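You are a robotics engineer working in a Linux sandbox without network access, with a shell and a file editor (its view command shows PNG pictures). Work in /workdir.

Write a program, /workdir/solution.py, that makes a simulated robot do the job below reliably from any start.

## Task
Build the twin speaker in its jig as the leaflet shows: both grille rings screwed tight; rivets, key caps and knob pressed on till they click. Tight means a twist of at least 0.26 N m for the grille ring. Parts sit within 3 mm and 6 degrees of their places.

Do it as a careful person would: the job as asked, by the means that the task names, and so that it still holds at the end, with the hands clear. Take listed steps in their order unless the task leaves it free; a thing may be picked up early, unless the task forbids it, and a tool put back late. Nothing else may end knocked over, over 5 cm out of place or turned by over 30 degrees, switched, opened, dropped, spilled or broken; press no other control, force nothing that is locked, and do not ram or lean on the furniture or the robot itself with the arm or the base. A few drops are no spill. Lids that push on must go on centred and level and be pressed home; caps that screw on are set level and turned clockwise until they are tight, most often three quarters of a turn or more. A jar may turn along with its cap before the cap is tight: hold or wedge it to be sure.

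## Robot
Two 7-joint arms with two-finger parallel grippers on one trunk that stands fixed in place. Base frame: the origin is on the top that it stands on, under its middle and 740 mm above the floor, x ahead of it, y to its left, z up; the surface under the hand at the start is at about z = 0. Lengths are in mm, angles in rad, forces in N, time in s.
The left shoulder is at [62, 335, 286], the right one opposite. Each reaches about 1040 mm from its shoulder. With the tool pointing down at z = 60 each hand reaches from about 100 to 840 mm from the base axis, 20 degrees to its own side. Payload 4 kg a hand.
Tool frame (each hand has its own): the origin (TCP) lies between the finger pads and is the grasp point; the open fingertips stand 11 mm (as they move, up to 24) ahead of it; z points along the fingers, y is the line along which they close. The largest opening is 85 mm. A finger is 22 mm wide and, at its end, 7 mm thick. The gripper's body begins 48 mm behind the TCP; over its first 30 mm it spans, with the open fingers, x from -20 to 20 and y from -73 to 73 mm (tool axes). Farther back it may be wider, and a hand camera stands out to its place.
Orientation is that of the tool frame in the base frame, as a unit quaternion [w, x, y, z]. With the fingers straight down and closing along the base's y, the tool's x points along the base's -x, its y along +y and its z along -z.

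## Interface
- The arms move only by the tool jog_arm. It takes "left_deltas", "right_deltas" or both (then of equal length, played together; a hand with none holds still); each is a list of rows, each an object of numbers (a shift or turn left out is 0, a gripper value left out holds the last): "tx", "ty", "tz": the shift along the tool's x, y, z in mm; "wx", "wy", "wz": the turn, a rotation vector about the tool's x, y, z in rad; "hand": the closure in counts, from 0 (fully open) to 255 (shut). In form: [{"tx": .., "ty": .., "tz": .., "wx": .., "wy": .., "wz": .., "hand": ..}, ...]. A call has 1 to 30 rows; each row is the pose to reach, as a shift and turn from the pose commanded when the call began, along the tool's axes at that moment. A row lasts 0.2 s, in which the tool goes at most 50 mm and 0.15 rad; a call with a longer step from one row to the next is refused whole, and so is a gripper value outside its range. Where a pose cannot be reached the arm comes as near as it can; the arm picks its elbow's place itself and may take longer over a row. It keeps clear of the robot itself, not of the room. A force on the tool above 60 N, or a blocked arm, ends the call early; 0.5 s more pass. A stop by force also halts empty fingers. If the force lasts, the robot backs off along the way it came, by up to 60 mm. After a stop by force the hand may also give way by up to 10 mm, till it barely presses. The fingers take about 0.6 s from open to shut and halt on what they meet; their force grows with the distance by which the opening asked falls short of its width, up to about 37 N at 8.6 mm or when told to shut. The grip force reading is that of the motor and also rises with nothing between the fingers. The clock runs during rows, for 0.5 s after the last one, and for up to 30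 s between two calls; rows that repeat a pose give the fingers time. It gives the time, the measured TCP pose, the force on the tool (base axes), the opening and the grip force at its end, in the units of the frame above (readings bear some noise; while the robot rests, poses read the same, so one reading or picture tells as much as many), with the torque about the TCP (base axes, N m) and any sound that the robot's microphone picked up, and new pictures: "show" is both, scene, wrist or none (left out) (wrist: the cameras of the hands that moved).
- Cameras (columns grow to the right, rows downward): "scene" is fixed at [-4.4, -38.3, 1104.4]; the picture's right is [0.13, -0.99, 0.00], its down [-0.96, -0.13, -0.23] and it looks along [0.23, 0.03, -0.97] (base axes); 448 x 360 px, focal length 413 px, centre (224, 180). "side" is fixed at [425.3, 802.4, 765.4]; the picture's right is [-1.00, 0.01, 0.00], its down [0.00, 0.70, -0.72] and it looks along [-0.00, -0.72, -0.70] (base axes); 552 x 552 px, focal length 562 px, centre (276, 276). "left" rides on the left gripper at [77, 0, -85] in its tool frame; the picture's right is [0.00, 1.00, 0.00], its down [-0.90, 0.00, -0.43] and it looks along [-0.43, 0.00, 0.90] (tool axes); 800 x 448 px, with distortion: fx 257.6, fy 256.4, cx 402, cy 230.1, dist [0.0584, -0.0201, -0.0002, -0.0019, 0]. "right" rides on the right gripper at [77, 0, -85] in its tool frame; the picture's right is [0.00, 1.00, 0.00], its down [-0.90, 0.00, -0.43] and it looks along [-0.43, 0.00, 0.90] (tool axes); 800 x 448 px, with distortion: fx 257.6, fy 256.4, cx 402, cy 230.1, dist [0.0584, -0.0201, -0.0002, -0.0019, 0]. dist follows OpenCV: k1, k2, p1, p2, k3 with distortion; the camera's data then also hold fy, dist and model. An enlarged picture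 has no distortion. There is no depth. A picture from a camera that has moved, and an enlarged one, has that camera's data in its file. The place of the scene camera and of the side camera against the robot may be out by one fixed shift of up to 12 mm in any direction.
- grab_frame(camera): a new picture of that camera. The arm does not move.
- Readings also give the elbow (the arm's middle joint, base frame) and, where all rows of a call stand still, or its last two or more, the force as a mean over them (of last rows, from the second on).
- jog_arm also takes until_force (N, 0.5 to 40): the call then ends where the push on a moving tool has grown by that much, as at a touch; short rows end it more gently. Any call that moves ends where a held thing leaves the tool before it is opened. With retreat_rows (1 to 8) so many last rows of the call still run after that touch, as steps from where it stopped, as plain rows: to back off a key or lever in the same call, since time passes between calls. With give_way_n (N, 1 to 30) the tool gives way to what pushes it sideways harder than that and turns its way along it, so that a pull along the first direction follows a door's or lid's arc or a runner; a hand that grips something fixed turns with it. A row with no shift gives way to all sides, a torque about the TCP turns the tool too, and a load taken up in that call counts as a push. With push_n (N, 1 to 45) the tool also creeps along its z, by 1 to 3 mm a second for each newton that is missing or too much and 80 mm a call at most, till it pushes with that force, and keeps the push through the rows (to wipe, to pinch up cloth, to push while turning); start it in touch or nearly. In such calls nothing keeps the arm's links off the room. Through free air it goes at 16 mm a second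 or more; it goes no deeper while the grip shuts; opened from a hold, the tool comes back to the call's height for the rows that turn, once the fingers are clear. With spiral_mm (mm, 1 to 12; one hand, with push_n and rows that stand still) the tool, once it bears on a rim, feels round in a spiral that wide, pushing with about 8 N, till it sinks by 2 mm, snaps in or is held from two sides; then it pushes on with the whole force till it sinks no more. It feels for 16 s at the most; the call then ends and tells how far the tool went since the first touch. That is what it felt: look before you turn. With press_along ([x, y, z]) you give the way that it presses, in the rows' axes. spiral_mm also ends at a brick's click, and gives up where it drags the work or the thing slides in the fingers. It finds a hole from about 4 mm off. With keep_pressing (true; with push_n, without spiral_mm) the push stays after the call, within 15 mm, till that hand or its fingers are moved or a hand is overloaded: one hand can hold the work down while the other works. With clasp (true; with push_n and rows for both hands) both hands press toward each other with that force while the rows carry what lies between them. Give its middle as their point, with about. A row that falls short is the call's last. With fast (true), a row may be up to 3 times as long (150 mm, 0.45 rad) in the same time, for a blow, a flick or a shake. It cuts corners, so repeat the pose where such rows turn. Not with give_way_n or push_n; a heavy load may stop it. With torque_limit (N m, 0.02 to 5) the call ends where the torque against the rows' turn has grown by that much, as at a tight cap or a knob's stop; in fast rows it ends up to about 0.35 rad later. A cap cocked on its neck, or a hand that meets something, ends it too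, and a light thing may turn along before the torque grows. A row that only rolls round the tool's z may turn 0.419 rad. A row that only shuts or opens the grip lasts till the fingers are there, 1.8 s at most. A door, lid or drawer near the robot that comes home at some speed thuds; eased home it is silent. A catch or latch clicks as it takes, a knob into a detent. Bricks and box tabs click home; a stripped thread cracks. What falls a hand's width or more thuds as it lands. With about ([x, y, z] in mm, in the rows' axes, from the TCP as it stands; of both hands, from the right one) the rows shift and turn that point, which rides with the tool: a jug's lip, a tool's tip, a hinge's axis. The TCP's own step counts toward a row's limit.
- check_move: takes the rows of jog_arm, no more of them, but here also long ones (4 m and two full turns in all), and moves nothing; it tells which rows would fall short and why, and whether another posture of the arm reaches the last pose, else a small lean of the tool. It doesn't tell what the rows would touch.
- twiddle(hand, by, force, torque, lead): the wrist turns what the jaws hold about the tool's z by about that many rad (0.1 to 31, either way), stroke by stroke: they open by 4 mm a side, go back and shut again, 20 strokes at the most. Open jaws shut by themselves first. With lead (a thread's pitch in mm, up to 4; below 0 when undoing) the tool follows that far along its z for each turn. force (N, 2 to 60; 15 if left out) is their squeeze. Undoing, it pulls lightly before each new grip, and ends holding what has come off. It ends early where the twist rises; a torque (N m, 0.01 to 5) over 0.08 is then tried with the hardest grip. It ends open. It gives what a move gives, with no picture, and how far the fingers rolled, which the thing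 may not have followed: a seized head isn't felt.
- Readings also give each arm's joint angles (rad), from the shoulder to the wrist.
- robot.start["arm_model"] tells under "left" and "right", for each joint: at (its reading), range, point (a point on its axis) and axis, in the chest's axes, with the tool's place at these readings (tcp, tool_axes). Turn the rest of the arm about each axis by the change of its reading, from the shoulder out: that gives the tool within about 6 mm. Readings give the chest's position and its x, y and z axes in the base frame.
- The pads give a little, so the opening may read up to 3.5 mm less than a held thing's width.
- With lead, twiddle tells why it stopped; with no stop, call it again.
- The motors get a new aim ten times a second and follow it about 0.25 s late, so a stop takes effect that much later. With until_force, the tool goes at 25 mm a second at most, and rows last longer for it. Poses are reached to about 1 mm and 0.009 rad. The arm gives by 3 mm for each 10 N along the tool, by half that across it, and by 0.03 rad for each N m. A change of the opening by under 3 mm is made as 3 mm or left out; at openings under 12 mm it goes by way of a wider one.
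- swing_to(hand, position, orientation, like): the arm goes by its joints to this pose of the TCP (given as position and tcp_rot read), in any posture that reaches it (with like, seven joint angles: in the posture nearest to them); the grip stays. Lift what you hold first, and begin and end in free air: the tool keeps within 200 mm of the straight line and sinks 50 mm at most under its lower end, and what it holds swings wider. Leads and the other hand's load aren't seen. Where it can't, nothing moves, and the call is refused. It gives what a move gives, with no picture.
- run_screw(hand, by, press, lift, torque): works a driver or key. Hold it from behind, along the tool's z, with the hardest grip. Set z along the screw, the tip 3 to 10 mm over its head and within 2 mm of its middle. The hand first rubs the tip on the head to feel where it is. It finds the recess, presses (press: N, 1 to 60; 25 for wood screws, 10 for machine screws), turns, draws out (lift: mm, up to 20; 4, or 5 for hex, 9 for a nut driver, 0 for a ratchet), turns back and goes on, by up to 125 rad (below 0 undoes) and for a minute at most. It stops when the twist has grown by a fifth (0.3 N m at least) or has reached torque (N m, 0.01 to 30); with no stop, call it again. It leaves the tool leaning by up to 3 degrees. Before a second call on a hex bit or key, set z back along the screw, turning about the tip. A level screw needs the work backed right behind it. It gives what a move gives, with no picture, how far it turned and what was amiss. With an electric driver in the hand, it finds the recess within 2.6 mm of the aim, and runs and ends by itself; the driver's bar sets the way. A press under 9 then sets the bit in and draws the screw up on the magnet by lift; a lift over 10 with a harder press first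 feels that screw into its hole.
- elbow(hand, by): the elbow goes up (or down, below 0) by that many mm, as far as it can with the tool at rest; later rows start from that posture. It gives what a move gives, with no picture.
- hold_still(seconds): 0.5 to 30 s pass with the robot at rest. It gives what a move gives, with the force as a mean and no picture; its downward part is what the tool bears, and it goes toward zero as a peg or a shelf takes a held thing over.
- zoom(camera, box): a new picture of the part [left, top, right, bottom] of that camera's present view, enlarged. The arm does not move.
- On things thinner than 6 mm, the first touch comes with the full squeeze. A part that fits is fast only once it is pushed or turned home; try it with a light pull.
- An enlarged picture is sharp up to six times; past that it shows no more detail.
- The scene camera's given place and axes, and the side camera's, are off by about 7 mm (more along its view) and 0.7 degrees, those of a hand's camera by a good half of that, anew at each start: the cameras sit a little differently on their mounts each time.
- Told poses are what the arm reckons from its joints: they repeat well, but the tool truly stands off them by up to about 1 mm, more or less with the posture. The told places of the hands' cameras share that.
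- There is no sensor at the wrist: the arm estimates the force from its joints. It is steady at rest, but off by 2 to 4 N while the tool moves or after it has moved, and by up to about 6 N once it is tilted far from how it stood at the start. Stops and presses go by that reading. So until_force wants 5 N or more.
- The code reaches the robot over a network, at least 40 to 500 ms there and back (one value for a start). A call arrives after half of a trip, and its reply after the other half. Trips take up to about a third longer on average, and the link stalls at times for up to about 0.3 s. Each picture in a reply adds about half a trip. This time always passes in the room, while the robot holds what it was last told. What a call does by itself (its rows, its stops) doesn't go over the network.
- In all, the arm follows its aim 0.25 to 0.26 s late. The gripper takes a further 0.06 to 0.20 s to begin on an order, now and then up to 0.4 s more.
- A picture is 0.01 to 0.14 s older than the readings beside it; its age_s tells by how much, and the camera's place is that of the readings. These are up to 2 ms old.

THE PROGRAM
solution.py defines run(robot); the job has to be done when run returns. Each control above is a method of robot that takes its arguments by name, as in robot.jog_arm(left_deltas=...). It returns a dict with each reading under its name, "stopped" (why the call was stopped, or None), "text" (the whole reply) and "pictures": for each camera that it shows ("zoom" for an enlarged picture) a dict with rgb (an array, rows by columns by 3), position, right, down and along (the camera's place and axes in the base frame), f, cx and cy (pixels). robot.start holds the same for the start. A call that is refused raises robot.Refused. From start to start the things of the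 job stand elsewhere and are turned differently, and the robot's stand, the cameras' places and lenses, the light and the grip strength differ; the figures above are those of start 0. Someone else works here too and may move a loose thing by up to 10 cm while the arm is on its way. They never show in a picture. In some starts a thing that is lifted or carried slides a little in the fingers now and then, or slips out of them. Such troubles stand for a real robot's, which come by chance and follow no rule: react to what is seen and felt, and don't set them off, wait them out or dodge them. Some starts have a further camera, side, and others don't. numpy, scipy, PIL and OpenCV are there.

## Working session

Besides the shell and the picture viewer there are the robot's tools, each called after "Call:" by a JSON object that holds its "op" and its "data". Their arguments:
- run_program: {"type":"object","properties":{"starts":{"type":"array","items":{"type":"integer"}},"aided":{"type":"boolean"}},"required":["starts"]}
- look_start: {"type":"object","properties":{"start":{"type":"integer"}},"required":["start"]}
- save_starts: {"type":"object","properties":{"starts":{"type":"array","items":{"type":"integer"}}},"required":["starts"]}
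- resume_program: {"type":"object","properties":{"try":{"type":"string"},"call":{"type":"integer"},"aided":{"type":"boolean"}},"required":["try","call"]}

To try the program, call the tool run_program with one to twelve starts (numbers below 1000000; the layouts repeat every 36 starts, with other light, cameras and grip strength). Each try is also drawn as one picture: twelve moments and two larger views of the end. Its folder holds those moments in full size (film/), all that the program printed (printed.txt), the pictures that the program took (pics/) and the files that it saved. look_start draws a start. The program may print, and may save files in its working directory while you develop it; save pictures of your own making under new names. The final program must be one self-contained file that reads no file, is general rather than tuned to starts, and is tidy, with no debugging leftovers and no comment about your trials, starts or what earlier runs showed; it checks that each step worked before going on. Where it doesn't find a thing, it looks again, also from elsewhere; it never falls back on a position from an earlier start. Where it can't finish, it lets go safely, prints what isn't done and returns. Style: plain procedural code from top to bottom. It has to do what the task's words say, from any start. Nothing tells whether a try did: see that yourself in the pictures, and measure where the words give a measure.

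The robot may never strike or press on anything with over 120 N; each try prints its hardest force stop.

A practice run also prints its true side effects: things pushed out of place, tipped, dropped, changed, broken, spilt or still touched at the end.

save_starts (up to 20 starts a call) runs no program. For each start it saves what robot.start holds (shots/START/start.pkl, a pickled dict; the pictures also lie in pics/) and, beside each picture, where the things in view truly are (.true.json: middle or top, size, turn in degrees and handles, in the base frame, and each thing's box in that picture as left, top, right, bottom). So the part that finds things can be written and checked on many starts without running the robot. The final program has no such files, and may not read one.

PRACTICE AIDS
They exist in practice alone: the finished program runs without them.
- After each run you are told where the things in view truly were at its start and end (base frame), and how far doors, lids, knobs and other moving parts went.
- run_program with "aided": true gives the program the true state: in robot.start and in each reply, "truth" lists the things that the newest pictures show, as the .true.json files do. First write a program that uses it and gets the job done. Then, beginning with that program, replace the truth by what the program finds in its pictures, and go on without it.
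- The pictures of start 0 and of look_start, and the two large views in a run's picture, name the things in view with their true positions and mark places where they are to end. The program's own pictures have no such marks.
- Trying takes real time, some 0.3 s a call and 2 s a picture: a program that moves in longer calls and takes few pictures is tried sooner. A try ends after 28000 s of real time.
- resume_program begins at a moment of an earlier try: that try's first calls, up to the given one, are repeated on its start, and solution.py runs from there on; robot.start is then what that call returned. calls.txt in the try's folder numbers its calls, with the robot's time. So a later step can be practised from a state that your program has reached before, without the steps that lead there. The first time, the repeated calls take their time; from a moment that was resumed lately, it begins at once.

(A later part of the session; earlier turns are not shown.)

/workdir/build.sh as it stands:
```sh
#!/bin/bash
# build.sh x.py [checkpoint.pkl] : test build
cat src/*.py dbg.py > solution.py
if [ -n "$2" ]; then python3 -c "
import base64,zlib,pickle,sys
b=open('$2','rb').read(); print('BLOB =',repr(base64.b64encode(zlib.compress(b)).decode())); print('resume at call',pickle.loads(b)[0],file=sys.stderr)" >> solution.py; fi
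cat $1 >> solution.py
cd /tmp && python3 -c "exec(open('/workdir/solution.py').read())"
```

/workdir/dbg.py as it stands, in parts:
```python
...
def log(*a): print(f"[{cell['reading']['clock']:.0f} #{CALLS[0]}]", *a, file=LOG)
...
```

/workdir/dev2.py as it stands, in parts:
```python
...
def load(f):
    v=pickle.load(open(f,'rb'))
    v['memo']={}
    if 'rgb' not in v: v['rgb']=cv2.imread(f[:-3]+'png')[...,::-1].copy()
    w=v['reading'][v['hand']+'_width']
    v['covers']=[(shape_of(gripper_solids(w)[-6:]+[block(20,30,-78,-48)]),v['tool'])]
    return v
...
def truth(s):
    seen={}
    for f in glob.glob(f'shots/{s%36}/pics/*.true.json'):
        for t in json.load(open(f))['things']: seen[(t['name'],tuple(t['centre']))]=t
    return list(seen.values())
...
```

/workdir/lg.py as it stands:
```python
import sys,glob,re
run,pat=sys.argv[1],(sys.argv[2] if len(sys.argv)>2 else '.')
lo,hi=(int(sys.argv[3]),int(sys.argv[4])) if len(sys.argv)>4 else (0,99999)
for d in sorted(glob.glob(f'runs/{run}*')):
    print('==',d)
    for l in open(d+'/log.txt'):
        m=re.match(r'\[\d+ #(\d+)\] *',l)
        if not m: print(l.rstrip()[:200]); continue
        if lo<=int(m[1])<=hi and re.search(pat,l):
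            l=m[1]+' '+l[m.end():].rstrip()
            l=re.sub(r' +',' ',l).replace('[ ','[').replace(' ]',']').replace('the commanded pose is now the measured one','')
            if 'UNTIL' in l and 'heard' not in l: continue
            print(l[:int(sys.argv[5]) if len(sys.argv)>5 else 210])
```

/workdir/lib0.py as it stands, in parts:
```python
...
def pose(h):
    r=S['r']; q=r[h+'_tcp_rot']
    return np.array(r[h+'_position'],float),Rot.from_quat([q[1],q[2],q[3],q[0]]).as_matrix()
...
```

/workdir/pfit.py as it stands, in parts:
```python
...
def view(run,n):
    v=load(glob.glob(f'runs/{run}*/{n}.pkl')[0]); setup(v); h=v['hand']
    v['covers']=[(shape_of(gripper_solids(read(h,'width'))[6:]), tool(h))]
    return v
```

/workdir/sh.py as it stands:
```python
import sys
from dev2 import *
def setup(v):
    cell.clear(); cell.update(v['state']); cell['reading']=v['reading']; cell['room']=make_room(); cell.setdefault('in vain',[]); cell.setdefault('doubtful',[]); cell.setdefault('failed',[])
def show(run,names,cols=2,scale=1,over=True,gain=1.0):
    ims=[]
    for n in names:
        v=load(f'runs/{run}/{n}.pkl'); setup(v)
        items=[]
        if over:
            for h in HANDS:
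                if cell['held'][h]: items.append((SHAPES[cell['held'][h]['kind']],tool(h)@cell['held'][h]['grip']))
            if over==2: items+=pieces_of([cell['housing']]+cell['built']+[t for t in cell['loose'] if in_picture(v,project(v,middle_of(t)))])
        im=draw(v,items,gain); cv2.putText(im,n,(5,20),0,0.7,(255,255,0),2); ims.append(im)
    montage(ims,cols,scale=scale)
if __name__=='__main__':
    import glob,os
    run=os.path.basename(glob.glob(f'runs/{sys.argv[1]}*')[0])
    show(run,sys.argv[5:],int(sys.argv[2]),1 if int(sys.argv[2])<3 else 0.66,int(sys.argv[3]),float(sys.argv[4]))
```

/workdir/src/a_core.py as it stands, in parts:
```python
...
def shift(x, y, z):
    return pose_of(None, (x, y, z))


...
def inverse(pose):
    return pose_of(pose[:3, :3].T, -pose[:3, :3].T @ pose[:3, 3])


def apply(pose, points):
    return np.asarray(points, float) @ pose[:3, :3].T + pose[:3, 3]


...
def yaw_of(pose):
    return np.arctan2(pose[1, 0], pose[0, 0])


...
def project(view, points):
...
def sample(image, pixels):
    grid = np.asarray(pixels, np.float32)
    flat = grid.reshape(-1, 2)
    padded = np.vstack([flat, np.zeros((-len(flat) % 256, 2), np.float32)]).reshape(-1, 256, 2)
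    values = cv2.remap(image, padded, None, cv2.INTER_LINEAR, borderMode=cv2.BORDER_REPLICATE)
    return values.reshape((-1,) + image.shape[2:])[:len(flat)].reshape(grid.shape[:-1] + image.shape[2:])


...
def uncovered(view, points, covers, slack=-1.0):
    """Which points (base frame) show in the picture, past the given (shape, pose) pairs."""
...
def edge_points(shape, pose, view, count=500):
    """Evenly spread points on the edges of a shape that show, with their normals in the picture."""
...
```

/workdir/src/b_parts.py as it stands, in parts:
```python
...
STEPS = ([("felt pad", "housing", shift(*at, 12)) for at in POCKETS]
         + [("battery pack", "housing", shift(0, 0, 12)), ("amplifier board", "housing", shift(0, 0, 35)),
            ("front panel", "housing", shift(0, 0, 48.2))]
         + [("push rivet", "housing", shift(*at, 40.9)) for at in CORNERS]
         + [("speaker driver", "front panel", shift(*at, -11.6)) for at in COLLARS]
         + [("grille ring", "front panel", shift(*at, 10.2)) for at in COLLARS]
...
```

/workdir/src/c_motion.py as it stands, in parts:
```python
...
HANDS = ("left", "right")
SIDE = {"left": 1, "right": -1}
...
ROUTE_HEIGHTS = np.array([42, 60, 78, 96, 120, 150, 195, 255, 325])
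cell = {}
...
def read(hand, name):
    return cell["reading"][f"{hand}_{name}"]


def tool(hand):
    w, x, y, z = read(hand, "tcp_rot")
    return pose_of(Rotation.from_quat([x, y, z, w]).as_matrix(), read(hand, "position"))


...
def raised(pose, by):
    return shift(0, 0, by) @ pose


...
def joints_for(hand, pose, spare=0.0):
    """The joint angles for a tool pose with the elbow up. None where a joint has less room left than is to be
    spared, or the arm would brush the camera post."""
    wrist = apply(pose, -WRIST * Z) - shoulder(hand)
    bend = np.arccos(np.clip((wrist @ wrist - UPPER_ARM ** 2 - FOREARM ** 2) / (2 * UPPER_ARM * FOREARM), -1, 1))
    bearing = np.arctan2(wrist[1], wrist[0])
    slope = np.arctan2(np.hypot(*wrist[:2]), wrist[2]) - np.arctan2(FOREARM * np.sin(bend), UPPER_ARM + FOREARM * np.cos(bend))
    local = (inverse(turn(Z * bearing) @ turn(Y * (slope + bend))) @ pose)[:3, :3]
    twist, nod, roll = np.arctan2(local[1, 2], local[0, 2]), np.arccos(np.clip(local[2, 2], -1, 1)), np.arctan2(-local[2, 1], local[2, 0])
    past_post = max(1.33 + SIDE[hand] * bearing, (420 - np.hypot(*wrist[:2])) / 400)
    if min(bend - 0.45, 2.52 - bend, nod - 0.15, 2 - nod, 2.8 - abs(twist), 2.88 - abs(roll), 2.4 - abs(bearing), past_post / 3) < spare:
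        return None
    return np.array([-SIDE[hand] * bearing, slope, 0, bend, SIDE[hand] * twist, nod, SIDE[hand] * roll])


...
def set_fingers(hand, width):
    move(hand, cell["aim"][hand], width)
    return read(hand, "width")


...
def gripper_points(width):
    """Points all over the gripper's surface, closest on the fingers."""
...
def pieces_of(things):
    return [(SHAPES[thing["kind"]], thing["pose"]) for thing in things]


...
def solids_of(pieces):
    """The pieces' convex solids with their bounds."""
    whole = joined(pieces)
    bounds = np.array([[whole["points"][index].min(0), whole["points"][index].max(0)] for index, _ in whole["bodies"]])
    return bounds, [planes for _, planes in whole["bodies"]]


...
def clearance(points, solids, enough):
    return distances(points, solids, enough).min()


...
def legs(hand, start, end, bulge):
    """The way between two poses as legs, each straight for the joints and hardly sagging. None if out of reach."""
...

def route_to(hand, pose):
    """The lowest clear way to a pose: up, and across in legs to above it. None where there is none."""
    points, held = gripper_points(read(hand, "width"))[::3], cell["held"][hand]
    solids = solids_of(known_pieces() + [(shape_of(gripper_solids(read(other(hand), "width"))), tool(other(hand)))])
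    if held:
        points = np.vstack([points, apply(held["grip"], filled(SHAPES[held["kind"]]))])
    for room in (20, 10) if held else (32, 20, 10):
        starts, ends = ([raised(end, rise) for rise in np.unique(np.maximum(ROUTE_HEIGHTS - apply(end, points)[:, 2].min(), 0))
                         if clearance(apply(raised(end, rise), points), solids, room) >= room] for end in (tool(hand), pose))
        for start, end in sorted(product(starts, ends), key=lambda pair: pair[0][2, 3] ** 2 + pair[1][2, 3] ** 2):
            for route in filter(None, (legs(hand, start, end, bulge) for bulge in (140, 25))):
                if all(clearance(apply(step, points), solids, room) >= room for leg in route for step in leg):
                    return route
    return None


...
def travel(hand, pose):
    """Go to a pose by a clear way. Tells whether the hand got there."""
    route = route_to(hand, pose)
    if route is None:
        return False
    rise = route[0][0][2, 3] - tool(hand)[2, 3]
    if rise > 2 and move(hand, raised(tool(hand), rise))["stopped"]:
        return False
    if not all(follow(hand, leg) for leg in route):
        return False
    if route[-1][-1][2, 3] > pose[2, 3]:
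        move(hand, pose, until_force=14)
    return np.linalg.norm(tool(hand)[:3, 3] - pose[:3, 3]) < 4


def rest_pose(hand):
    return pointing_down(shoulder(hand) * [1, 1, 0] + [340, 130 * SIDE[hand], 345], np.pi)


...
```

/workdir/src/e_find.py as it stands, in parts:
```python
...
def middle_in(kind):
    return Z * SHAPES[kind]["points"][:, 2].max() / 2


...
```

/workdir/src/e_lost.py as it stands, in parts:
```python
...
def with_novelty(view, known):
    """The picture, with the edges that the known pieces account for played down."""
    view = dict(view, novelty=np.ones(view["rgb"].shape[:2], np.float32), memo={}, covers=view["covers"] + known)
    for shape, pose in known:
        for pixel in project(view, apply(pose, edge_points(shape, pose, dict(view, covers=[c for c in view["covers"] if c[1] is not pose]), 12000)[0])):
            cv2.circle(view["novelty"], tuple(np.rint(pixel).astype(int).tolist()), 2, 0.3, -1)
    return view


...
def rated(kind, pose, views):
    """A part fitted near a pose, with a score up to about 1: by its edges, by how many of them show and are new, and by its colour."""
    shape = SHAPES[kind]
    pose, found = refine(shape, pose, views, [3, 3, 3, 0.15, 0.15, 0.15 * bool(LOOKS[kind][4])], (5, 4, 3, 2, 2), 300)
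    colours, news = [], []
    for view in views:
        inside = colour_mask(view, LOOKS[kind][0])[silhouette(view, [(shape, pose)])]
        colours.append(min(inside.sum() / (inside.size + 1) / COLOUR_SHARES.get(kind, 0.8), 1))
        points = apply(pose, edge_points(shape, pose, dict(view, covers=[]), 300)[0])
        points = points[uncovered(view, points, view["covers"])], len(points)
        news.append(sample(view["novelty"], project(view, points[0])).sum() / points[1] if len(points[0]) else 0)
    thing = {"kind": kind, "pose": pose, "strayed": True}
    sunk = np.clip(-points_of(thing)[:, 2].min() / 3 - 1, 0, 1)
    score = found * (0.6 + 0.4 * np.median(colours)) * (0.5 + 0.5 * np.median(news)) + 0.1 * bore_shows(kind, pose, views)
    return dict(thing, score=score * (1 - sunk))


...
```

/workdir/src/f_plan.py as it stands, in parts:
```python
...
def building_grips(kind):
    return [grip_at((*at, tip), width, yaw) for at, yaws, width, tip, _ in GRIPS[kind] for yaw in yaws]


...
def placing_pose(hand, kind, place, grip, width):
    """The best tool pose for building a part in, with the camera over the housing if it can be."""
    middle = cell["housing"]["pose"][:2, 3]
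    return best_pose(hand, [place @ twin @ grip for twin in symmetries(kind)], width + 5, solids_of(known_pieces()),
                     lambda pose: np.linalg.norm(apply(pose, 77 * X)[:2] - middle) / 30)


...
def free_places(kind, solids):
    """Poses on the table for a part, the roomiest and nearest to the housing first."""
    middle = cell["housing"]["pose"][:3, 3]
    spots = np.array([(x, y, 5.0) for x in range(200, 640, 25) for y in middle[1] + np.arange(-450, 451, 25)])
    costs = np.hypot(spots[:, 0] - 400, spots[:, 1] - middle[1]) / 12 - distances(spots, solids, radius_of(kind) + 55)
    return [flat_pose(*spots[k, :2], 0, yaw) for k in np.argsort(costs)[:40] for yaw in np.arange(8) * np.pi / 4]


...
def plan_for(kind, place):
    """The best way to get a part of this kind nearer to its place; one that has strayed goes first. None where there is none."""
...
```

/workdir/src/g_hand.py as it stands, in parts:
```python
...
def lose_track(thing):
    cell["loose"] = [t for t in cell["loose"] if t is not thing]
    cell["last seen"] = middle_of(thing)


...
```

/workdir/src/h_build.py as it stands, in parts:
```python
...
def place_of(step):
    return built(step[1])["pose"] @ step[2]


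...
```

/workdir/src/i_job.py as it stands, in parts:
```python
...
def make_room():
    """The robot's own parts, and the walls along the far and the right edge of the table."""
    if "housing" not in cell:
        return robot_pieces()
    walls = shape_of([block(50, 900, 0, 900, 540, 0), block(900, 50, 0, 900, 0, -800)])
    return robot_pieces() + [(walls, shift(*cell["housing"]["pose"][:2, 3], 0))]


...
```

```bash
cd /workdir; cat > ed.py <<'E'
def sub(p, old, new, n=1):
    p='src/'+p; s=open(p).read(); assert s.count(old)==n, (p, old, s.count(old)); open(p,'w').write(s.replace(old,new))
def between(p, a, b, new):
    p='src/'+p; s=open(p).read(); i=s.index(a); j=s.index(b,i) if b else len(s); open(p,'w').write(s[:i]+new+s[j:])
E
python3 - <<'E'
from ed import *
sub('e_lost.py','''        points = points[uncovered(view, points, view["covers"])], len(points)
        news.append(sample(view["novelty"], project(view, points[0])).sum() / points[1] if len(points[0]) else 0)
''','''        news.append(np.mean(sample(view["novelty"], project(view, points)) * uncovered(view, points, view["covers"])) if len(points) else 0)
''')
sub('e_lost.py','''        for pixel in project(view, apply(pose, edge_points(shape, pose, dict(view, covers=[c for c in view["covers"] if c[1] is not pose]), 12000)[0])):
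''','''        points = edge_points(shape, pose, dict(view, covers=[cover for cover in view["covers"] if cover[1] is not pose]), 12000)[0]
        for pixel in project(view, apply(pose, points)):
''')
E
python3 t21.py 022_start54 022_start58 022_start39 022_start53 022_start76 | cut -c1-420; sed -n 150,189p runs/022_start76/calls.txt | awk '{printf "%s ",$4}'; python3 lg.py 022_start76 . 150 190 | cut -c1-100 | head -20
```

```text
022_start54 12 pad:l10M pad:l12(87-105,1) pad:l13M pad:l13(87-105,1) pac:l10M pac:l15(70-124,1) boa:l12(108-108,1) pan:l13(105-123,1) riv:r12 riv:r12 riv:l12 NONE dri:l13(125-143,1) dri:r13M dri:r11(89-143,1) rin:r11(88-148,1) rin:r10(88-124,2) cap:r13(69-123,1) cap:r11M cap:l14(87-123,1) cap:l17(69-147,1) kno:r12(88-124,1)
022_start58 18 pad:l14(105-105,1) pad:l13M pad:r12(69-123,1) pac:r21M pac:r15(88-106,1) boa:l12(109-109,1) pan:l13(87-123,1) riv:r12 riv:l3M riv:l3M riv:l3M riv:l12 riv:l12 dri:r10M dri:l12(89-143,1) dri:l10M dri:r12(89-143,1) rin:l13(70-124,1) rin:r12M rin:r9(88-124,1) cap:r19(123-123,1) cap:l14(87-123,1) cap:r15(105-147,1) kno:r12(70-124,1)
022_start39 11 pad:l13M pad:l12(282-105,2) pad:l10M pad:l15(282-222,2) pac:l10M pac:l15(283-106,2) boa:l11M boa:l11(356-109,3) pan:l13(105-123,1) riv:r12 riv:r12 riv:l13 riv:l19 dri:l12(107-143,1) dri:r10M dri:r12(89-143,1) rin:r11(106-124,1) rin:r10(106-124,2) cap:r14(87-147,1) cap:r9M cap:l14(87-123,1) cap:l35M cap:r13(87-123,1) kno:r10M kno:r12(88-124,1)
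022_start53 9 pad:l12(69-123,1) pad:l10M pad:r12(105-105,1) pac:r20(106-106,1) boa:l12(109-109,1) pan:l13(105-123,1) riv:r12 riv:r12 riv:l18 riv:l50 dri:l12(125-143,1) dri:r13M dri:r12(89-143,1) rin:r11(88-124,1) rin:l14(88-124,1) cap:l9M cap:l13(105-123,1) cap:r14(69-147,1) cap:r11M cap:r14(87-123,1) kno:r12(70-124,1)
022_start76 10 pad:l13(105-105,1) pad:l16M pad:r15(105-105,1) pac:l16M pac:r21(106-106,1) boa:l11(109-109,1) pan:l13(87-123,1) riv:r13 riv:r14 riv:l15 riv:l49 dri:r13(143-143,2) dri:r12(89-143,2) rin:l9(124-124,1) rin:l13(124-124,1) cap:r10M cap:l12(105-123,1) cap:r14(69-147,1) cap:l16(87-123,1) kno:r12(70-148,1)
zoom jog_arm swing_to jog_arm jog_arm swing_to jog_arm jog_arm swing_to jog_arm jog_arm swing_to jog_arm zoom jog_arm swing_to jog_arm jog_arm swing_to jog_arm jog_arm swing_to jog_arm jog_arm swing_to jog_arm zoom jog_arm swing_to jog_arm jog_arm swing_to jog_arm jog_arm swing_to jog_arm jog_arm swing_to jog_arm zoom == runs/022_start76
150 strays [([153.0, 225.0, 10.0], 0.05, 1.0), ([155.0, 229.0, 9.0], 0.08, 0.79), ([162.0, 206.0, 10
153 >> jog_arm ['left hand out of reach, approached as far as the arm can: row 7 (row 7: joint 4 at 
156 >> jog_arm ['left hand out of reach, approached as far as the arm can: row 7 (row 7: joint 4 at 
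159 >> jog_arm ['left hand out of reach, approached as far as the arm can: row 7 (row 7: joint 4 at 
166 >> jog_arm ['left hand out of reach, approached as far as the arm can: row 7 (row 7: joint 4 at 
169 >> jog_arm ['left hand out of reach, approached as far as the arm can: row 7 (row 7: joint 4 at 
172 >> jog_arm ['left hand out of reach, approached as far as the arm can: row 7 (row 7: joint 4 at 
179 >> jog_arm ['left hand out of reach, approached as far as the arm can: row 7 (row 7: joint 4 at 
182 >> jog_arm ["left hand out of reach, approached as far as the arm can: row 7 (row 7: the arm wou
185 >> jog_arm ['left hand out of reach, approached as far as the arm can: row 7 (row 7: joint 4 at 
189 strays [([153.0, 225.0, 10.0], 0.01, 0.99)]
189 PLAN battery pack ('right', 9.5, array([-0. , 0.3 , -0.96]), 80, ['spot'])
```

```bash
cd /workdir; python3 - <<'E'
from ed import *
sub('c_motion.py','past_post = max(1.33 + SIDE[hand] * bearing,','past_post = max(1.42 + SIDE[hand] * bearing,')
sub('c_motion.py','''    for room in (20, 10) if held else (32, 20, 10):
        starts, ends = ([raised(end, rise) for rise in np.unique(np.maximum(ROUTE_HEIGHTS - apply(end, points)[:, 2].min(), 0))
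''','''    for room, heights in ((20, 6), (9, 6), (20, 9), (9, 9)) if held else ((32, 9), (20, 9), (9, 9)):
        starts, ends = ([raised(end, rise) for rise in np.unique(np.maximum(ROUTE_HEIGHTS[:heights] - apply(end, points)[:, 2].min(), 0))
''')
sub('c_motion.py','''    route = route_to(hand, pose)
    if route is None:''','''    route = route_to(hand, pose) if joints_for(hand, pose) is not None else None
    if route is None:''')
E
cat > t27.py <<'E'
from sh import *
import collections
for s in range(36):
    T=truth(s); print(s,[(t['name'][:4],round(t['centre'][0]),round(t['centre'][1])) for t in T if 'hous' in t['name'] or 'jig' in t['name']],end='; ')
print(); print(collections.Counter(t['name'] for t in truth(3)))
E
python3 t27.py; grep -ah 'calib' runs/0[12]*/log.txt | awk '{print $(NF-3),$(NF-2)}' | tr -d '[]' | awk '{printf "%d %d\n", ($1+5)/10, ($2+1005)/10-100}' | sort | uniq -c | tr '\n' ';'
```

```text
0 []; 1 []; 2 []; 3 []; 4 []; 5 []; 6 []; 7 []; 8 []; 9 []; 10 []; 11 []; 12 []; 13 []; 14 []; 15 []; 16 []; 17 []; 18 []; 19 []; 20 []; 21 []; 22 []; 23 []; 24 []; 25 []; 26 []; 27 []; 28 []; 29 []; 30 []; 31 []; 32 []; 33 []; 34 []; 35 []; 
Counter({'push rivet': 4, 'felt pad': 2, 'speaker driver': 2, 'grille ring': 2, 'battery pack': 1, 'amplifier board': 1, 'front panel': 1, 'red key cap': 1, 'white key cap': 1, 'yellow key cap': 1})
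      3 0 0;      6 26 0;      8 26 9;     29 31 0;      2 31 14;     20 31 4;     36 31 9;      2 4 0;      4 9 0;
```

```bash
cd /workdir; cat > t27.py <<'E'
from sh import *
n,st=pickle.load(open('runs/022_start53/cp_0.pkl','rb'))
for x in (260,310):
  for y in (-110,-60,-10,40,90,140):
    setup({'state':pickle.loads(pickle.dumps(st)),'reading':{}})
    d=shift(x,y,0)@inverse(cell['housing']['pose'])
    for t in cell['fixed']: t['pose']=d@t['pose']
    cell['room']=make_room(); cell['loose']=[]; out=[]
    for step in STEPS:
        k=step[0]; c={h:min(placing_pose(h,k,place_of(step),g,w)[0] for g,w in building_grips(k)) for h in HANDS}
        out.append(k.split()[-1][:3]+':'+'/'.join('X' if c[h]==np.inf else f'{c[h]:.0f}' for h in HANDS))
        cell['built'].append({'kind':k,'pose':place_of(step)})
    print(x,y,' '.join(out))
E
python3 t27.py;  python3 t21.py 022_start58 022_start39 | cut -c1-420
```

```text
260 -110 pad:8/11 pad:13/26 pac:13/13 boa:9/9 pan:9/10 riv:8/10 riv:9/10 riv:15/X riv:13/10 dri:8/10 dri:13/9 rin:6/8 rin:11/7 cap:11/11 cap:13/12 cap:14/11 kno:9/9
260 -60 pad:9/10 pad:12/9 pac:12/12 boa:8/9 pan:10/9 riv:9/10 riv:9/11 riv:14/9 riv:11/9 dri:8/10 dri:12/9 rin:6/8 rin:9/7 cap:10/11 cap:12/11 cap:13/11 kno:9/9
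260 -10 pad:9/10 pad:11/9 pac:12/12 boa:8/8 pan:10/9 riv:9/11 riv:9/13 riv:13/9 riv:11/9 dri:8/10 dri:10/9 rin:6/8 rin:8/6 cap:9/10 cap:11/11 cap:11/11 kno:9/9
260 40 pad:9/12 pad:10/9 pac:12/12 boa:9/8 pan:9/10 riv:9/11 riv:9/14 riv:12/9 riv:10/9 dri:9/11 dri:10/8 rin:6/9 rin:8/6 cap:10/11 cap:11/11 cap:12/10 kno:9/9
260 90 pad:10/13 pad:11/8 pac:12/12 boa:9/9 pan:10/9 riv:9/12 riv:X/15 riv:10/8 riv:10/8 dri:9/13 dri:10/8 rin:7/10 rin:8/6 cap:10/12 cap:11/12 cap:12/11 kno:9/9
260 140 pad:X/14 pad:11/9 pac:13/14 boa:9/10 pan:10/10 riv:10/14 riv:X/16 riv:10/10 riv:11/8 dri:9/14 dri:10/8 rin:7/12 rin:8/6 cap:10/13 cap:12/14 cap:12/13 kno:9/10
310 -110 pad:8/10 pad:11/9 pac:12/12 boa:8/9 pan:9/9 riv:8/10 riv:8/10 riv:13/9 riv:11/9 dri:8/10 dri:11/9 rin:6/8 rin:8/7 cap:9/11 cap:11/11 cap:11/11 kno:9/9
310 -60 pad:9/10 pad:10/9 pac:12/12 boa:8/8 pan:9/9 riv:9/10 riv:8/10 riv:12/9 riv:11/9 dri:8/10 dri:10/9 rin:6/7 rin:8/6 cap:9/10 cap:11/11 cap:11/11 kno:9/9
310 -10 pad:9/10 pad:10/9 pac:12/12 boa:8/8 pan:9/9 riv:9/10 riv:9/10 riv:10/9 riv:10/9 dri:8/10 dri:10/8 rin:6/8 rin:8/6 cap:9/10 cap:11/11 cap:11/10 kno:9/9
310 40 pad:9/10 pad:10/9 pac:12/12 boa:8/8 pan:9/9 riv:9/11 riv:9/11 riv:10/9 riv:10/9 dri:9/10 dri:10/8 rin:6/8 rin:7/6 cap:10/10 cap:11/11 cap:12/10 kno:9/9
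310 90 pad:9/10 pad:10/8 pac:12/12 boa:8/8 pan:9/9 riv:9/11 riv:9/12 riv:10/8 riv:10/8 dri:9/10 dri:10/8 rin:7/8 rin:8/6 cap:10/10 cap:11/11 cap:12/10 kno:9/9
310 140 pad:10/12 pad:10/8 pac:12/12 boa:9/8 pan:10/9 riv:9/12 riv:X/14 riv:10/8 riv:10/8 dri:9/11 dri:10/8 rin:7/9 rin:8/6 cap:10/11 cap:12/11 cap:12/10 kno:9/9
022_start58 10 pad:l14(105-105,1) pad:l13M pad:r12(69-123,1) pac:r15M pac:r15(88-106,1) boa:l12(109-109,1) pan:l13(87-123,1) riv:r12 riv:l18 riv:l12 riv:l12 dri:l18(89-143,1) dri:l10M dri:r12(89-143,1) rin:l13(70-124,1) rin:r12M rin:r9(88-124,1) cap:r19(123-123,1) cap:l14(87-123,1) cap:r15(105-147,1) kno:r12(70-124,1)
022_start39 12 pad:l13M pad:l12(282-105,2) pad:l10M pad:l15(282-222,2) pac:r21(106-106,1) boa:l11M boa:l11(356-109,3) pan:l13(105-123,1) riv:r12 riv:r12 riv:l13 riv:l18 dri:l12(107-143,1) dri:l19(89-143,1) rin:r11(106-124,1) rin:r10(106-124,2) cap:r14(87-147,1) cap:r9M cap:l14(87-123,1) cap:l19M cap:r13(87-123,1) kno:r10M kno:r12(88-124,1)
```

```bash
cd /workdir; cat > t28.py <<'E'
from sh import *
def fake(hand,pose,w):
    q=Rotation.from_matrix(pose[:3,:3]).as_quat(); cell['reading'].update({hand+'_position':pose[:3,3],hand+'_tcp_rot':[q[3],*q[:3]],hand+'_width':w})
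n,st=pickle.load(open('runs/022_start39/cp_0.pkl','rb')); setup({'state':st,'reading':{}})
print([(t['kind'],t['pose'][:3,3].round(),round(yaw_of(t['pose']),2)) for t in cell['fixed']])
step=STEPS[0]
for k in range(2):
    for h in HANDS: fake(h,rest_pose(h),85)
    plan=plan_for(step[0],place_of(step)); h=plan['hand']; th=plan['thing']; lose_track(th)
    g=th['pose']@plan['grip']; print(h,g[:3,3],joints_for(h,g))
    if 'spot' in plan: cell['loose'].append({'kind':step[0],'pose':plan['spot']}); continue
    c,p=placing_pose(h,step[0],place_of(step),plan['grip'],plan['width']); print(p[:3,3],joints_for(h,p))
    pts=gripper_points(46)
    for leg in legs(h,raised(g,60),raised(p,60),25):
        for s in leg[::3]: print(s[:3,3].round(),[ (t['kind'],round(clearance(apply(s,pts),solids_of(pieces_of([t])),30))) for t in cell['fixed']+cell['loose'] if clearance(apply(s,pts),solids_of(pieces_of([t])),30)<20],end=' ')
E
python3 t28.py
```

```text
[('housing', array([260., -10.,   0.]), np.float64(0.0)), ('jig', array([260., -10.,   0.]), np.float64(0.0)), ('leaflet', array([484., -10.,   0.]), np.float64(0.03))]
left [197.05 406.86  29.1 ] [-0.71  0.65  0.    2.39 -0.2   0.54 -0.04]
left [600.   290.03  27.21] [ 0.07  0.86  0.    1.5  -0.    0.78 -0.07]
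[260.02  58.03  39.32] [0.94 0.56 0.   2.21 0.   0.37 0.63]
[600. 290.  87.] [('leaflet', 13)] [543. 234.  90.] [('leaflet', -3)] [477. 193.  92.] [('leaflet', -2)] [430. 174.  93.] [] [372. 116.  96.] [] [306.  76.  98.] [] 
```

```bash
cd /workdir; python3 - <<'E'
from ed import *
sub('c_motion.py','''def route_to(hand, pose):''','''def ways(hand, start, end):
    """The ways to try between two poses: direct ones, and one that comes forward round the leaflet's side."""
    yield from filter(None, (legs(hand, start, end, bulge) for bulge in (140, 25)))
    corner = max(start, end, key=lambda pose: pose[0, 3]).copy()
    if "housing" in cell and corner[0, 3] > cell["housing"]["pose"][0, 3] + 160:
        corner[0, 3] = cell["housing"]["pose"][0, 3] + 110
        halves = legs(hand, start, corner, 25), legs(hand, corner, end, 25)
        if all(halves):
            yield halves[0] + halves[1]


def route_to(hand, pose):''')
sub('c_motion.py','for route in filter(None, (legs(hand, start, end, bulge) for bulge in (140, 25))):','for route in ways(hand, start, end):')
sub('f_plan.py','''    costs = np.hypot(spots[:, 0] - 400, spots[:, 1] - middle[1]) / 12 - distances''','''    costs = np.hypot(2 * (spots[:, 0] - 380), spots[:, 1] - middle[1]) / 12 - distances''')
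E
python3 t21.py 022_start58 022_start39 022_start51 022_start78 022_start65| cut -c1-420
cat > xd.py <<'E'


DROPS = []          # (step index, attempt filter, share of the route, extra height)
_follow, _build_in = follow, build_in
PENDING = {}
def build_in(hand, step):
    n = len(cell['built'])
    if n in PENDING and PENDING[n]:
        where = PENDING[n].pop(0)
        held = cell['held'][hand]
        cost, pose = placing_pose(hand, step[0], place_of(step), inverse(held['grip']), held['width'])
        route = route_to(hand, raised(pose, 25))
        way = [p for leg in route for p in leg]
        if isinstance(where, float): spot = way[int(where * (len(way) - 1))]
        else: spot = shift(*where) @ pose
        travel(hand, spot)
        before = tool(hand) @ held['grip']
        set_fingers(hand, min(held['width'] + 20, 85))
        log('INJECT DROP', step[0], where, apply(before, middle_in(step[0])))
        set_fingers(hand, 0) if False else None
        lose_track({'kind': held['kind'], 'pose': before}); cell['held'][hand] = None
        return False
    return _build_in(hand, step)
E
cat > x2.py <<'E'
import random
_run = run
def run(robot):
    rng = random.Random(int(abs(robot.start['left_position'][0]) * 10))
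    for n in range(17):
        if rng.random() < 0.45: PENDING[n] = [rng.choice([0.15, 0.4, 0.6, 0.75, 0.9])]
    _run(robot)
E
cat xd.py x2.py > xx.py; ./build.sh xx.py
```

```text
022_start58 9 pad:l14(105-105,1) pad:l13M pad:r12(69-123,1) pac:r15M pac:r15(88-106,1) boa:l12(109-109,1) pan:l13(87-123,1) riv:r12 riv:l18 riv:l12 riv:l12 dri:l18(89-143,1) dri:l10M dri:r12(89-143,1) rin:l13(70-124,1) rin:r12M rin:r9(88-124,1) cap:r19(123-123,1) cap:l14(87-123,1) cap:r15(105-147,1) kno:r12(70-124,1)
022_start39 10 pad:l13M pad:l12(105-105,1) pad:l10M pad:r13(87-105,1) pac:r21(106-106,1) boa:l11M boa:l11(109-109,3) pan:l13(105-123,1) riv:r12 riv:r12 riv:l13 riv:l18 dri:l12(107-143,1) dri:l19(89-143,1) rin:r11(106-124,1) rin:r10(106-124,2) cap:r14(87-147,1) cap:r9M cap:l14(87-123,1) cap:l19M cap:r13(87-123,1) kno:r10M kno:r12(88-124,1)
022_start51 8 pad:l13(69-123,1) pad:r16M pad:r13(105-105,1) pac:l17(70-124,1) boa:l11(109-109,1) pan:l12(69-123,1) riv:r12 riv:r12 riv:l12 riv:l12 dri:r13(89-143,1) dri:r10M dri:r12(89-143,1) rin:l9(106-124,1) rin:r10M rin:r9(88-124,1) cap:l13(69-123,1) cap:r14(105-123,1) cap:l17(87-123,1) kno:l16(106-148,1)
022_start78 8 pad:l16M pad:l13(87-105,1) pad:l10M pad:r12(69-123,1) pac:l9M pac:r16(106-106,1) boa:l12(109-109,1) pan:l13(87-123,1) riv:r12 riv:r12 riv:l11 riv:r24 dri:l13(107-143,1) dri:l17(89-143,1) rin:l11(124-124,1) rin:r9M rin:r10(88-124,1) cap:l13(69-123,1) cap:r14(105-123,1) cap:r14(105-123,1) kno:r12(106-124,1)
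022_start65 9 pad:l12(105-105,1) pad:r18(87-105,1) pac:l17(106-106,1) boa:l12(108-108,1) pan:l12(105-123,1) riv:r12 riv:r12 riv:l14 riv:l17 dri:r13(89-143,1) dri:r12(107-143,2) rin:l10(88-148,1) rin:r9(88-124,1) cap:l13(69-147,1) cap:r10M cap:l14(87-123,1) cap:r13(69-147,1) kno:r9M kno:l12(88-124,1)
```

Call:
{"op": "run_program", "data": {"starts": [7,8,9,10]}}

```text
start 7: the program ran to its end; ended at 3478 s after 1064 calls; force stops 0; side effects: none; picture: runs/024_start7/film.png
truly, at the start (base frame, mm): battery pack middle [202.0, 370.0, 10.0], turned 160.0 degrees; felt pad middle [110.0, 113.0, 8.0], turned 78.0 degrees; felt pad middle [286.0, 573.0, 8.0], turned -20.0 degrees; amplifier board middle [489.0, 235.0, 15.0], turned 58.0 degrees; front panel middle [560.0, 429.0, 7.0], turned 71.0 degrees; speaker driver middle [314.0, -223.0, 17.0], turned 69.0 degrees; speaker driver middle [503.0, -287.0, 17.0], turned 67.0 degrees; grille ring middle [602.0, -222.0, 10.0], turned 127.0 degrees; grille ring middle [512.0, -202.0, 10.0], turned 91.0 degrees; push rivet middle [480.0, 118.0, 12.0], turned 166.0 degrees; push rivet middle [196.0, 148.0, 12.0], turned -120.0 degrees; push rivet middle [311.0, -78.0, 12.0], turned 39.0 degrees; push rivet middle [377.0, -120.0, 12.0], turned 23.0 degrees; red key cap middle [438.0, -173.0, 6.0], turned 152.0 degrees; white key cap middle [455.0, -90.0, 6.0], turned -64.0 degrees; yellow key cap middle [203.0, 60.0, 6.0], turned 23.0 degrees
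truly, at the end (base frame, mm): 
Not built in: push rivet, push rivet, push rivet, push rivet, speaker driver, speaker driver, grille ring, grille ring, red key cap, white key cap, yellow key cap, knob

start 8: the program ran to its end; ended at 657 s after 217 calls; force stops 0; side effects: none; picture: runs/024_start8/film.png
truly, at the start (base frame, mm): battery pack middle [324.0, 266.0, 10.0], turned -88.0 degrees; felt pad middle [224.0, 261.0, 8.0], turned -104.0 degrees; felt pad middle [322.0, 354.0, 8.0], turned -47.0 degrees; amplifier board middle [424.0, 178.0, 15.0], turned -96.0 degrees; front panel middle [436.0, 431.0, 7.0], turned -80.0 degrees; speaker driver middle [548.0, -184.0, 17.0], turned -105.0 degrees; speaker driver middle [148.0, 14.0, 17.0], turned -121.0 degrees; grille ring middle [328.0, -302.0, 10.0], turned 77.0 degrees; grille ring middle [427.0, -452.0, 10.0], turned 91.0 degrees; push rivet middle [411.0, -193.0, 12.0], turned -11.0 degrees; push rivet middle [448.0, -198.0, 12.0], turned -79.0 degrees; push rivet middle [536.0, -35.0, 12.0], turned 21.0 degrees; push rivet middle [567.0, -303.0, 12.0], turned -95.0 degrees; red key cap middle [333.0, -199.0, 6.0], turned -90.0 degrees; white key cap middle [309.0, -233.0, 6.0], turned -165.0 degrees; yellow key cap middle [463.0, 96.0, 6.0], turned 97.0 degrees
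truly, at the end (base frame, mm): battery pack middle [324.0, 266.0, 10.0], turned -88.0 degrees; felt pad middle [310.0, 108.0, 20.0], turned 90.0 degrees; felt pad middle [311.0, -59.0, 36.0], turned 90.0 degrees; amplifier board middle [424.0, 178.0, 15.0], turned -96.0 degrees; front panel middle [436.0, 431.0, 7.0], turned -80.0 degrees; speaker driver middle [548.0, -184.0, 17.0], turned -105.0 degrees; speaker driver middle [148.0, 14.0, 17.0], turned -121.0 degrees; grille ring middle [328.0, -302.0, 10.0], turned 77.0 degrees; grille ring middle [427.0, -452.0, 10.0], turned 91.0 degrees; push rivet middle [411.0, -193.0, 12.0], turned -11.0 degrees; push rivet middle [448.0, -198.0, 12.0], turned -79.0 degrees; push rivet middle [536.0, -35.0, 12.0], turned 21.0 degrees; push rivet middle [567.0, -303.0, 12.0], turned -95.0 degrees; red key cap middle [333.0, -199.0, 6.0], turned -90.0 degrees; white key cap middle [309.0, -233.0, 6.0], turned -165.0 degrees; yellow key cap middle [463.0, 96.0, 6.0], turned 97.0 degrees
Not built in: felt pad, battery pack, amplifier board, front panel, push rivet, push rivet, push rivet, push rivet, speaker driver, speaker driver, grille ring, grille ring, red key cap, white key cap, yellow key cap, knob

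start 9: the program ran to its end; ended at 2775 s after 871 calls; force stops 0; side effects: none; picture: runs/024_start9/film.png
truly, at the start (base frame, mm): battery pack middle [318.0, 241.0, 10.0], turned 174.0 degrees; felt pad middle [157.0, 264.0, 8.0], turned 118.0 degrees; felt pad middle [141.0, 73.0, 8.0], turned -42.0 degrees; amplifier board middle [479.0, 162.0, 15.0], turned -66.0 degrees; front panel middle [453.0, 352.0, 7.0], turned 81.0 degrees; speaker driver middle [446.0, 54.0, 17.0], turned 80.0 degrees; speaker driver middle [384.0, -226.0, 17.0], turned 155.0 degrees; grille ring middle [621.0, -316.0, 10.0], turned -60.0 degrees; grille ring middle [176.0, -299.0, 10.0], turned -110.0 degrees; push rivet middle [531.0, -46.0, 12.0], turned -75.0 degrees; push rivet middle [255.0, 169.0, 12.0], turned 30.0 degrees; push rivet middle [334.0, -301.0, 12.0], turned 112.0 degrees; push rivet middle [301.0, -216.0, 12.0], turned 33.0 degrees; red key cap middle [450.0, -289.0, 6.0], turned 75.0 degrees; white key cap middle [504.0, -190.0, 6.0], turned -176.0 degrees; yellow key cap middle [468.0, -194.0, 6.0], turned -66.0 degrees
truly, at the end (base frame, mm): battery pack middle [310.0, -10.0, 22.0], turned -90.0 degrees; felt pad middle [311.0, 58.0, 20.0], turned 90.0 degrees; felt pad middle [310.0, -78.0, 20.0], turned -90.0 degrees; amplifier board middle [310.0, -10.0, 50.0], turned -90.0 degrees; front panel middle [311.0, -10.0, 55.0], turned 90.0 degrees; speaker driver middle [446.0, 55.0, 17.0], turned 80.0 degrees; speaker driver middle [384.0, -226.0, 17.0], turned 155.0 degrees; grille ring middle [621.0, -316.0, 10.0], turned -60.0 degrees; grille ring middle [176.0, -299.0, 10.0], turned -110.0 degrees; push rivet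 middle [450.0, 165.0, 12.0], turned 155.0 degrees; push rivet middle [255.0, 169.0, 12.0], turned 30.0 degrees; push rivet middle [334.0, -301.0, 12.0], turned 112.0 degrees; push rivet middle [301.0, -216.0, 12.0], turned 33.0 degrees; red key cap middle [450.0, -289.0, 6.0], turned 75.0 degrees; white key cap middle [504.0, -190.0, 6.0], turned -176.0 degrees; yellow key cap middle [468.0, -194.0, 6.0], turned -66.0 degrees
Not built in: push rivet, push rivet, push rivet, push rivet, speaker driver, speaker driver, grille ring, grille ring, red key cap, white key cap, yellow key cap, knob

start 10: the program ran to its end; ended at 2382 s after 766 calls; force stops 0; side effects: none; picture: runs/024_start10/film.png
truly, at the start (base frame, mm): battery pack middle [157.0, 387.0, 10.0], turned -108.0 degrees; felt pad middle [196.0, 251.0, 8.0], turned -157.0 degrees; felt pad middle [332.0, 447.0, 8.0], turned 157.0 degrees; amplifier board middle [434.0, 280.0, 15.0], turned 42.0 degrees; front panel middle [494.0, 449.0, 7.0], turned 4.0 degrees; speaker driver middle [505.0, 14.0, 17.0], turned -69.0 degrees; speaker driver middle [482.0, -151.0, 17.0], turned 21.0 degrees; grille ring middle [385.0, -120.0, 10.0], turned 157.0 degrees; grille ring middle [157.0, -68.0, 10.0], turned -34.0 degrees; push rivet middle [309.0, 306.0, 12.0], turned 55.0 degrees; push rivet middle [452.0, 92.0, 12.0], turned -72.0 degrees; push rivet middle [223.0, -290.0, 12.0], turned -94.0 degrees; push rivet middle [332.0, -111.0, 12.0], turned -24.0 degrees; red key cap middle [484.0, 154.0, 6.0], turned 120.0 degrees; white key cap middle [584.0, -147.0, 6.0], turned 177.0 degrees; yellow key cap middle [411.0, -59.0, 6.0], turned 14.0 degrees
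truly, at the end (base frame, mm): battery pack middle [311.0, 90.0, 22.0], turned -90.0 degrees; felt pad middle [310.0, 23.0, 20.0], turned -90.0 degrees; felt pad middle [310.0, 158.0, 20.0], turned -90.0 degrees; amplifier board middle [310.0, 90.0, 50.0], turned -90.0 degrees; front panel middle [311.0, 90.0, 55.0], turned -90.0 degrees; speaker driver middle [505.0, 14.0, 17.0], turned -69.0 degrees; speaker driver middle [482.0, -151.0, 17.0], turned 21.0 degrees; grille ring middle [385.0, -120.0, 10.0], turned 157.0 degrees; grille ring middle [157.0, -68.0, 10.0], turned -34.0 degrees; push rivet middle [307.0, 308.0, 12.0], turned 54.0 degrees; push rivet middle [452.0, 92.0, 12.0], turned -72.0 degrees; push rivet middle [223.0, -290.0, 12.0], turned -94.0 degrees; push rivet middle [450.0, 240.0, 12.0], turned 57.0 degrees; red key cap middle [484.0, 154.0, 6.0], turned 120.0 degrees; white key cap middle [584.0, -147.0, 6.0], turned 177.0 degrees; yellow key cap middle [411.0, -59.0, 6.0], turned 14.0 degrees
Not built in: push rivet, push rivet, push rivet, push rivet, speaker driver, speaker driver, grille ring, grille ring, red key cap, white key cap, yellow key cap, knob
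```

```bash
cd /workdir; python3 lg.py 024_start9 'INJECT|PLAN|place|no |LOST|find|>>|REF|checkp' 0 420 150 | cut -c1-150 | head -60
```

```text
== runs/024_start9
42 checkpoint 0
42 PLAN felt pad ('right', 15.9, array([0. , 0.3 , -0.96]), 58, ['spot'])
61 PLAN felt pad ('right', 14.3, array([0., 0., -1.]), 58, [])
70 place felt pad right 9.3
80 checkpoint 1
80 PLAN felt pad ('left', 9.6, array([-0. , 0.3 , -0.96]), 58, ['spot'])
99 PLAN felt pad ('left', 14.6, array([-0., -0., -1.]), 58, [])
107 place felt pad left 9.5
117 checkpoint 2
117 PLAN battery pack ('left', 16.3, array([0., -0., -1.]), 50, [])
126 place battery pack left 11.8
136 checkpoint 3
136 PLAN amplifier board ('left', 11.3, array([-0., 0., -1.]), 64, [])
145 place amplifier board left 8.0
155 checkpoint 4
155 PLAN front panel ('left', 12.4, array([0., -0., -1.]), 60.8, [])
168 INJECT DROP front panel 0.75 [383.1 72.97 92.53]
168 find again front panel [383.1 72.97 25.] 130
181 PLAN front panel ('left', 18.7, array([0., 0., -1.]), 60.8, [])
189 place front panel left 9.5
198 checkpoint 5
198 PLAN push rivet ('right', 11.9, array([0., -0., 1.]), 18, ['hand_over'])
218 REFUSED swing_to it found no way there; nothing moved
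228 find again push rivet [450. 165.73 25.] 130
241 PLAN push rivet ('right', 12.4, array([0., -0., 1.]), 18, ['hand_over'])
258 REFUSED swing_to it found no way there; nothing moved
268 find again push rivet [450. 165.73 25.] 130
281 PLAN push rivet ('right', 12.4, array([0., -0., 1.]), 18, ['hand_over'])
298 REFUSED swing_to it found no way there; nothing moved
308 find again push rivet [450. 165.73 25.] 130
321 PLAN push rivet ('right', 12.4, array([0., -0., 1.]), 18, ['hand_over'])
329 no grasp [-0.46 -0.11 0.37]
330 find again push rivet [450. 165.28 25.] 130
343 PLAN push rivet ('right', 13.4, array([0., -0., 1.]), 18, ['hand_over'])
360 REFUSED swing_to it found no way there; nothing moved
370 find again push rivet [450. 165.73 25.] 130
402 find again push rivet [450.4 166.32 25.] 30
416 PLAN push rivet ('right', 12.5, array([-0., -0., 1.]), 18, ['hand_over'])
```

```bash
cd /workdir; python3 lg.py 024_start8 . 95 220 230 | grep -v 'strays' | head -40
```

```text
== runs/024_start8
104 PLAN felt pad None
121 survey [('front panel', [436.0, 431.0, 6.0], 0.92), ('rack', [450.0, -45.0, 8.0], 0.82), ('amplifier board', [423.0, 178.0, 14.0], 0.95), ('grille ring', [328.0, -302.0, 10.0], 1.0), ('grille ring', [427.0, -451.0, 10.0], 0.98
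147 survey [('front panel', [436.0, 431.0, 6.0], 0.96), ('rack', [450.0, -45.0, 8.0], 1.0), ('amplifier board', [423.0, 177.0, 14.0], 0.96), ('grille ring', [328.0, -302.0, 10.0], 0.99), ('grille ring', [427.0, -451.0, 10.0], 0.98
147 find again felt pad [309.59 -44.65 25.] 125
160 PLAN felt pad None
178 survey [('front panel', [436.0, 430.0, 6.0], 0.94), ('rack', [449.0, -45.0, 8.0], 0.82), ('amplifier board', [423.0, 177.0, 14.0], 0.91), ('grille ring', [328.0, -302.0, 10.0], 0.99), ('grille ring', [427.0, -451.0, 10.0], 0.9
204 survey [('front panel', [436.0, 430.0, 6.0], 0.96), ('rack', [449.0, -45.0, 8.0], 1.0), ('amplifier board', [423.0, 178.0, 14.0], 0.95), ('grille ring', [328.0, -302.0, 10.0], 0.99), ('grille ring', [427.0, -451.0, 10.0], 0.98
204 find again felt pad [309.59 -44.65 25.] 125
216 PLAN felt pad None
217 END ['felt pad', 'battery pack', 'amplifier board', 'front panel', 'push rivet', 'push rivet', 'push rivet', 'push rivet', 'speaker driver', 'speaker driver', 'grille ring', 'grille ring', 'red key cap', 'white key cap', 'yell
```

```bash
cd /workdir; python3 lg.py 024_start9 . 205 228 260; sed -n 210,224p runs/024_start9/calls.txt; python3 lg.py 024_start8 . 70 104 260;  python3 lg.py 024_start7 'INJECT|PLAN|no |LOST|find|>>|REF|checkp' 150 330 150 | head -30; python3 lg.py 024_start10 'INJECT|PLAN|no |LOST|find|>>|REF|checkp' 150 330 150 | head -20
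```

```text
== runs/024_start9
206 right [531.5, -46.7, 37.5] F [0.4, 2.6, 2.1] T [-0.27, 0.13, 0.05] w 6.0 36.9
215 held 1.0 [-0.33 0.07 -0.26] [1.54 2.26 -0.11]
218 REFUSED swing_to it found no way there; nothing moved
224 held 0.99 [-0.28 0.07 -0.28] [0.11 -1.69 0.25]
226 set down [449.97 165.71 23.02] [-0.27 -0.2 0.05]
228 find again push rivet [450. 165.73 25.] 130
210 559.2 s swing_to
211 562.9 s swing_to
212 566.1 s swing_to
213 568.9 s swing_to
214 571.4 s jog_arm
215 571.7 s zoom
216 573.4 s jog_arm
217 576.2 s jog_arm
218 578.0 s jog_arm
219 586.7 s swing_to
220 591.5 s swing_to
221 596.7 s swing_to
222 598.2 s jog_arm
223 598.5 s zoom
224 600.4 s jog_arm
== runs/024_start8
70 left [329.1, 359.8, 30.8] F [1.9, 0.8, 3.7] T [0.01, 0.49, -0.16] w 23.2 34.6
75 held 0.97 [0.19 0.09 -0.21] [-1.66 -3.24 4.12]
77 set down [225. -184.65 -0.02] [-0.36 -0.46 -0.65]
79 PLAN felt pad ('left', 18.0, array([0., 0., -1.]), 58, [])
82 look1 felt pad 1.0 [-0.3 0.76 0.] 0.0
84 look2 felt pad 0.99 [0.28 -0.1 0.4] [224.98 -183.99 0.38]
86 left [225.5, -184.1, 28.5] F [2.2, 2.5, 4.1] T [-0.27, 0.41, 0.01] w 26.4 40.0
91 INJECT DROP felt pad 0.75 [295.35 -71.36 86.26]
91 find again felt pad [295.35 -71.36 25.] 130
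98 strays [([311.0, -60.0, 36.0], 1.41, 0.63), ([311.0, -60.0, 36.0], 1.41, 0.63), ([278.0, -92.0, 4.0], 1.5, 0.0), ([314.0, -66.0, 52.0], 1.41, 0.47), ([322.0, -59.0, 36.0], 1.73, 0.35), ([319.0, -59.0, 36.0], 1.42, 0.37)]
104 strays [([311.0, -59.0, 36.0], 1.74, 0.7), ([311.0, -59.0, 36.0], 1.74, 0.7), ([316.0, -59.0, 5.0], 1.69, 0.0), ([312.0, -61.0, 49.0], 1.54, 0.35), ([305.0, -61.0, 61.0], 1.55, 0.3), ([311.0, -59.0, 37.0], 1.41, 0.7)]
104 PLAN felt pad None
== runs/024_start7
156 INJECT DROP battery pack 0.15 [378.91 318.4 87.55]
156 find again battery pack [378.91 318.4 25.] 130
169 PLAN battery pack ('left', 15.8, array([-0., 0., -1.]), 50, [])
187 checkpoint 3
187 PLAN amplifier board ('left', 12.2, array([0., 0., -1.]), 65.8, [])
206 checkpoint 4
206 PLAN front panel ('left', 12.8, array([0., -0., -1.]), 60.8, [])
226 checkpoint 5
226 PLAN push rivet ('right', 12.4, array([0., -0., 1.]), 18, ['hand_over'])
252 find again push rivet [450. 190.11 25.] 130
278 find again push rivet [451.98 192.1 25.] 30
292 PLAN push rivet ('right', 13.4, array([0., -0., 1.]), 18, ['hand_over'])
318 find again push rivet [450. 190.11 25.] 130
== runs/024_start10
163 checkpoint 2
163 PLAN battery pack ('left', 16.2, array([0.58, -0. , -0.81]), 50, ['spot'])
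184 PLAN battery pack ('right', 16.0, array([0., -0., -1.]), 50, [])
205 checkpoint 3
205 PLAN amplifier board ('left', 12.2, array([0., 0., -1.]), 65.8, [])
225 checkpoint 4
225 PLAN front panel ('left', 12.8, array([-0., 0., -1.]), 60.8, [])
245 checkpoint 5
245 PLAN push rivet ('right', 13.0, array([0., 0., 1.]), 18, ['hand_over'])
271 find again push rivet [450. 240.03 25.] 130
286 PLAN push rivet ('left', 14.1, array([0., 0., 1.]), 18, ['hand_over'])
309 find again push rivet [450. 240.03 25.] 130
322 PLAN push rivet ('left', 14.1, array([0., 0., 1.]), 18, ['hand_over'])
```

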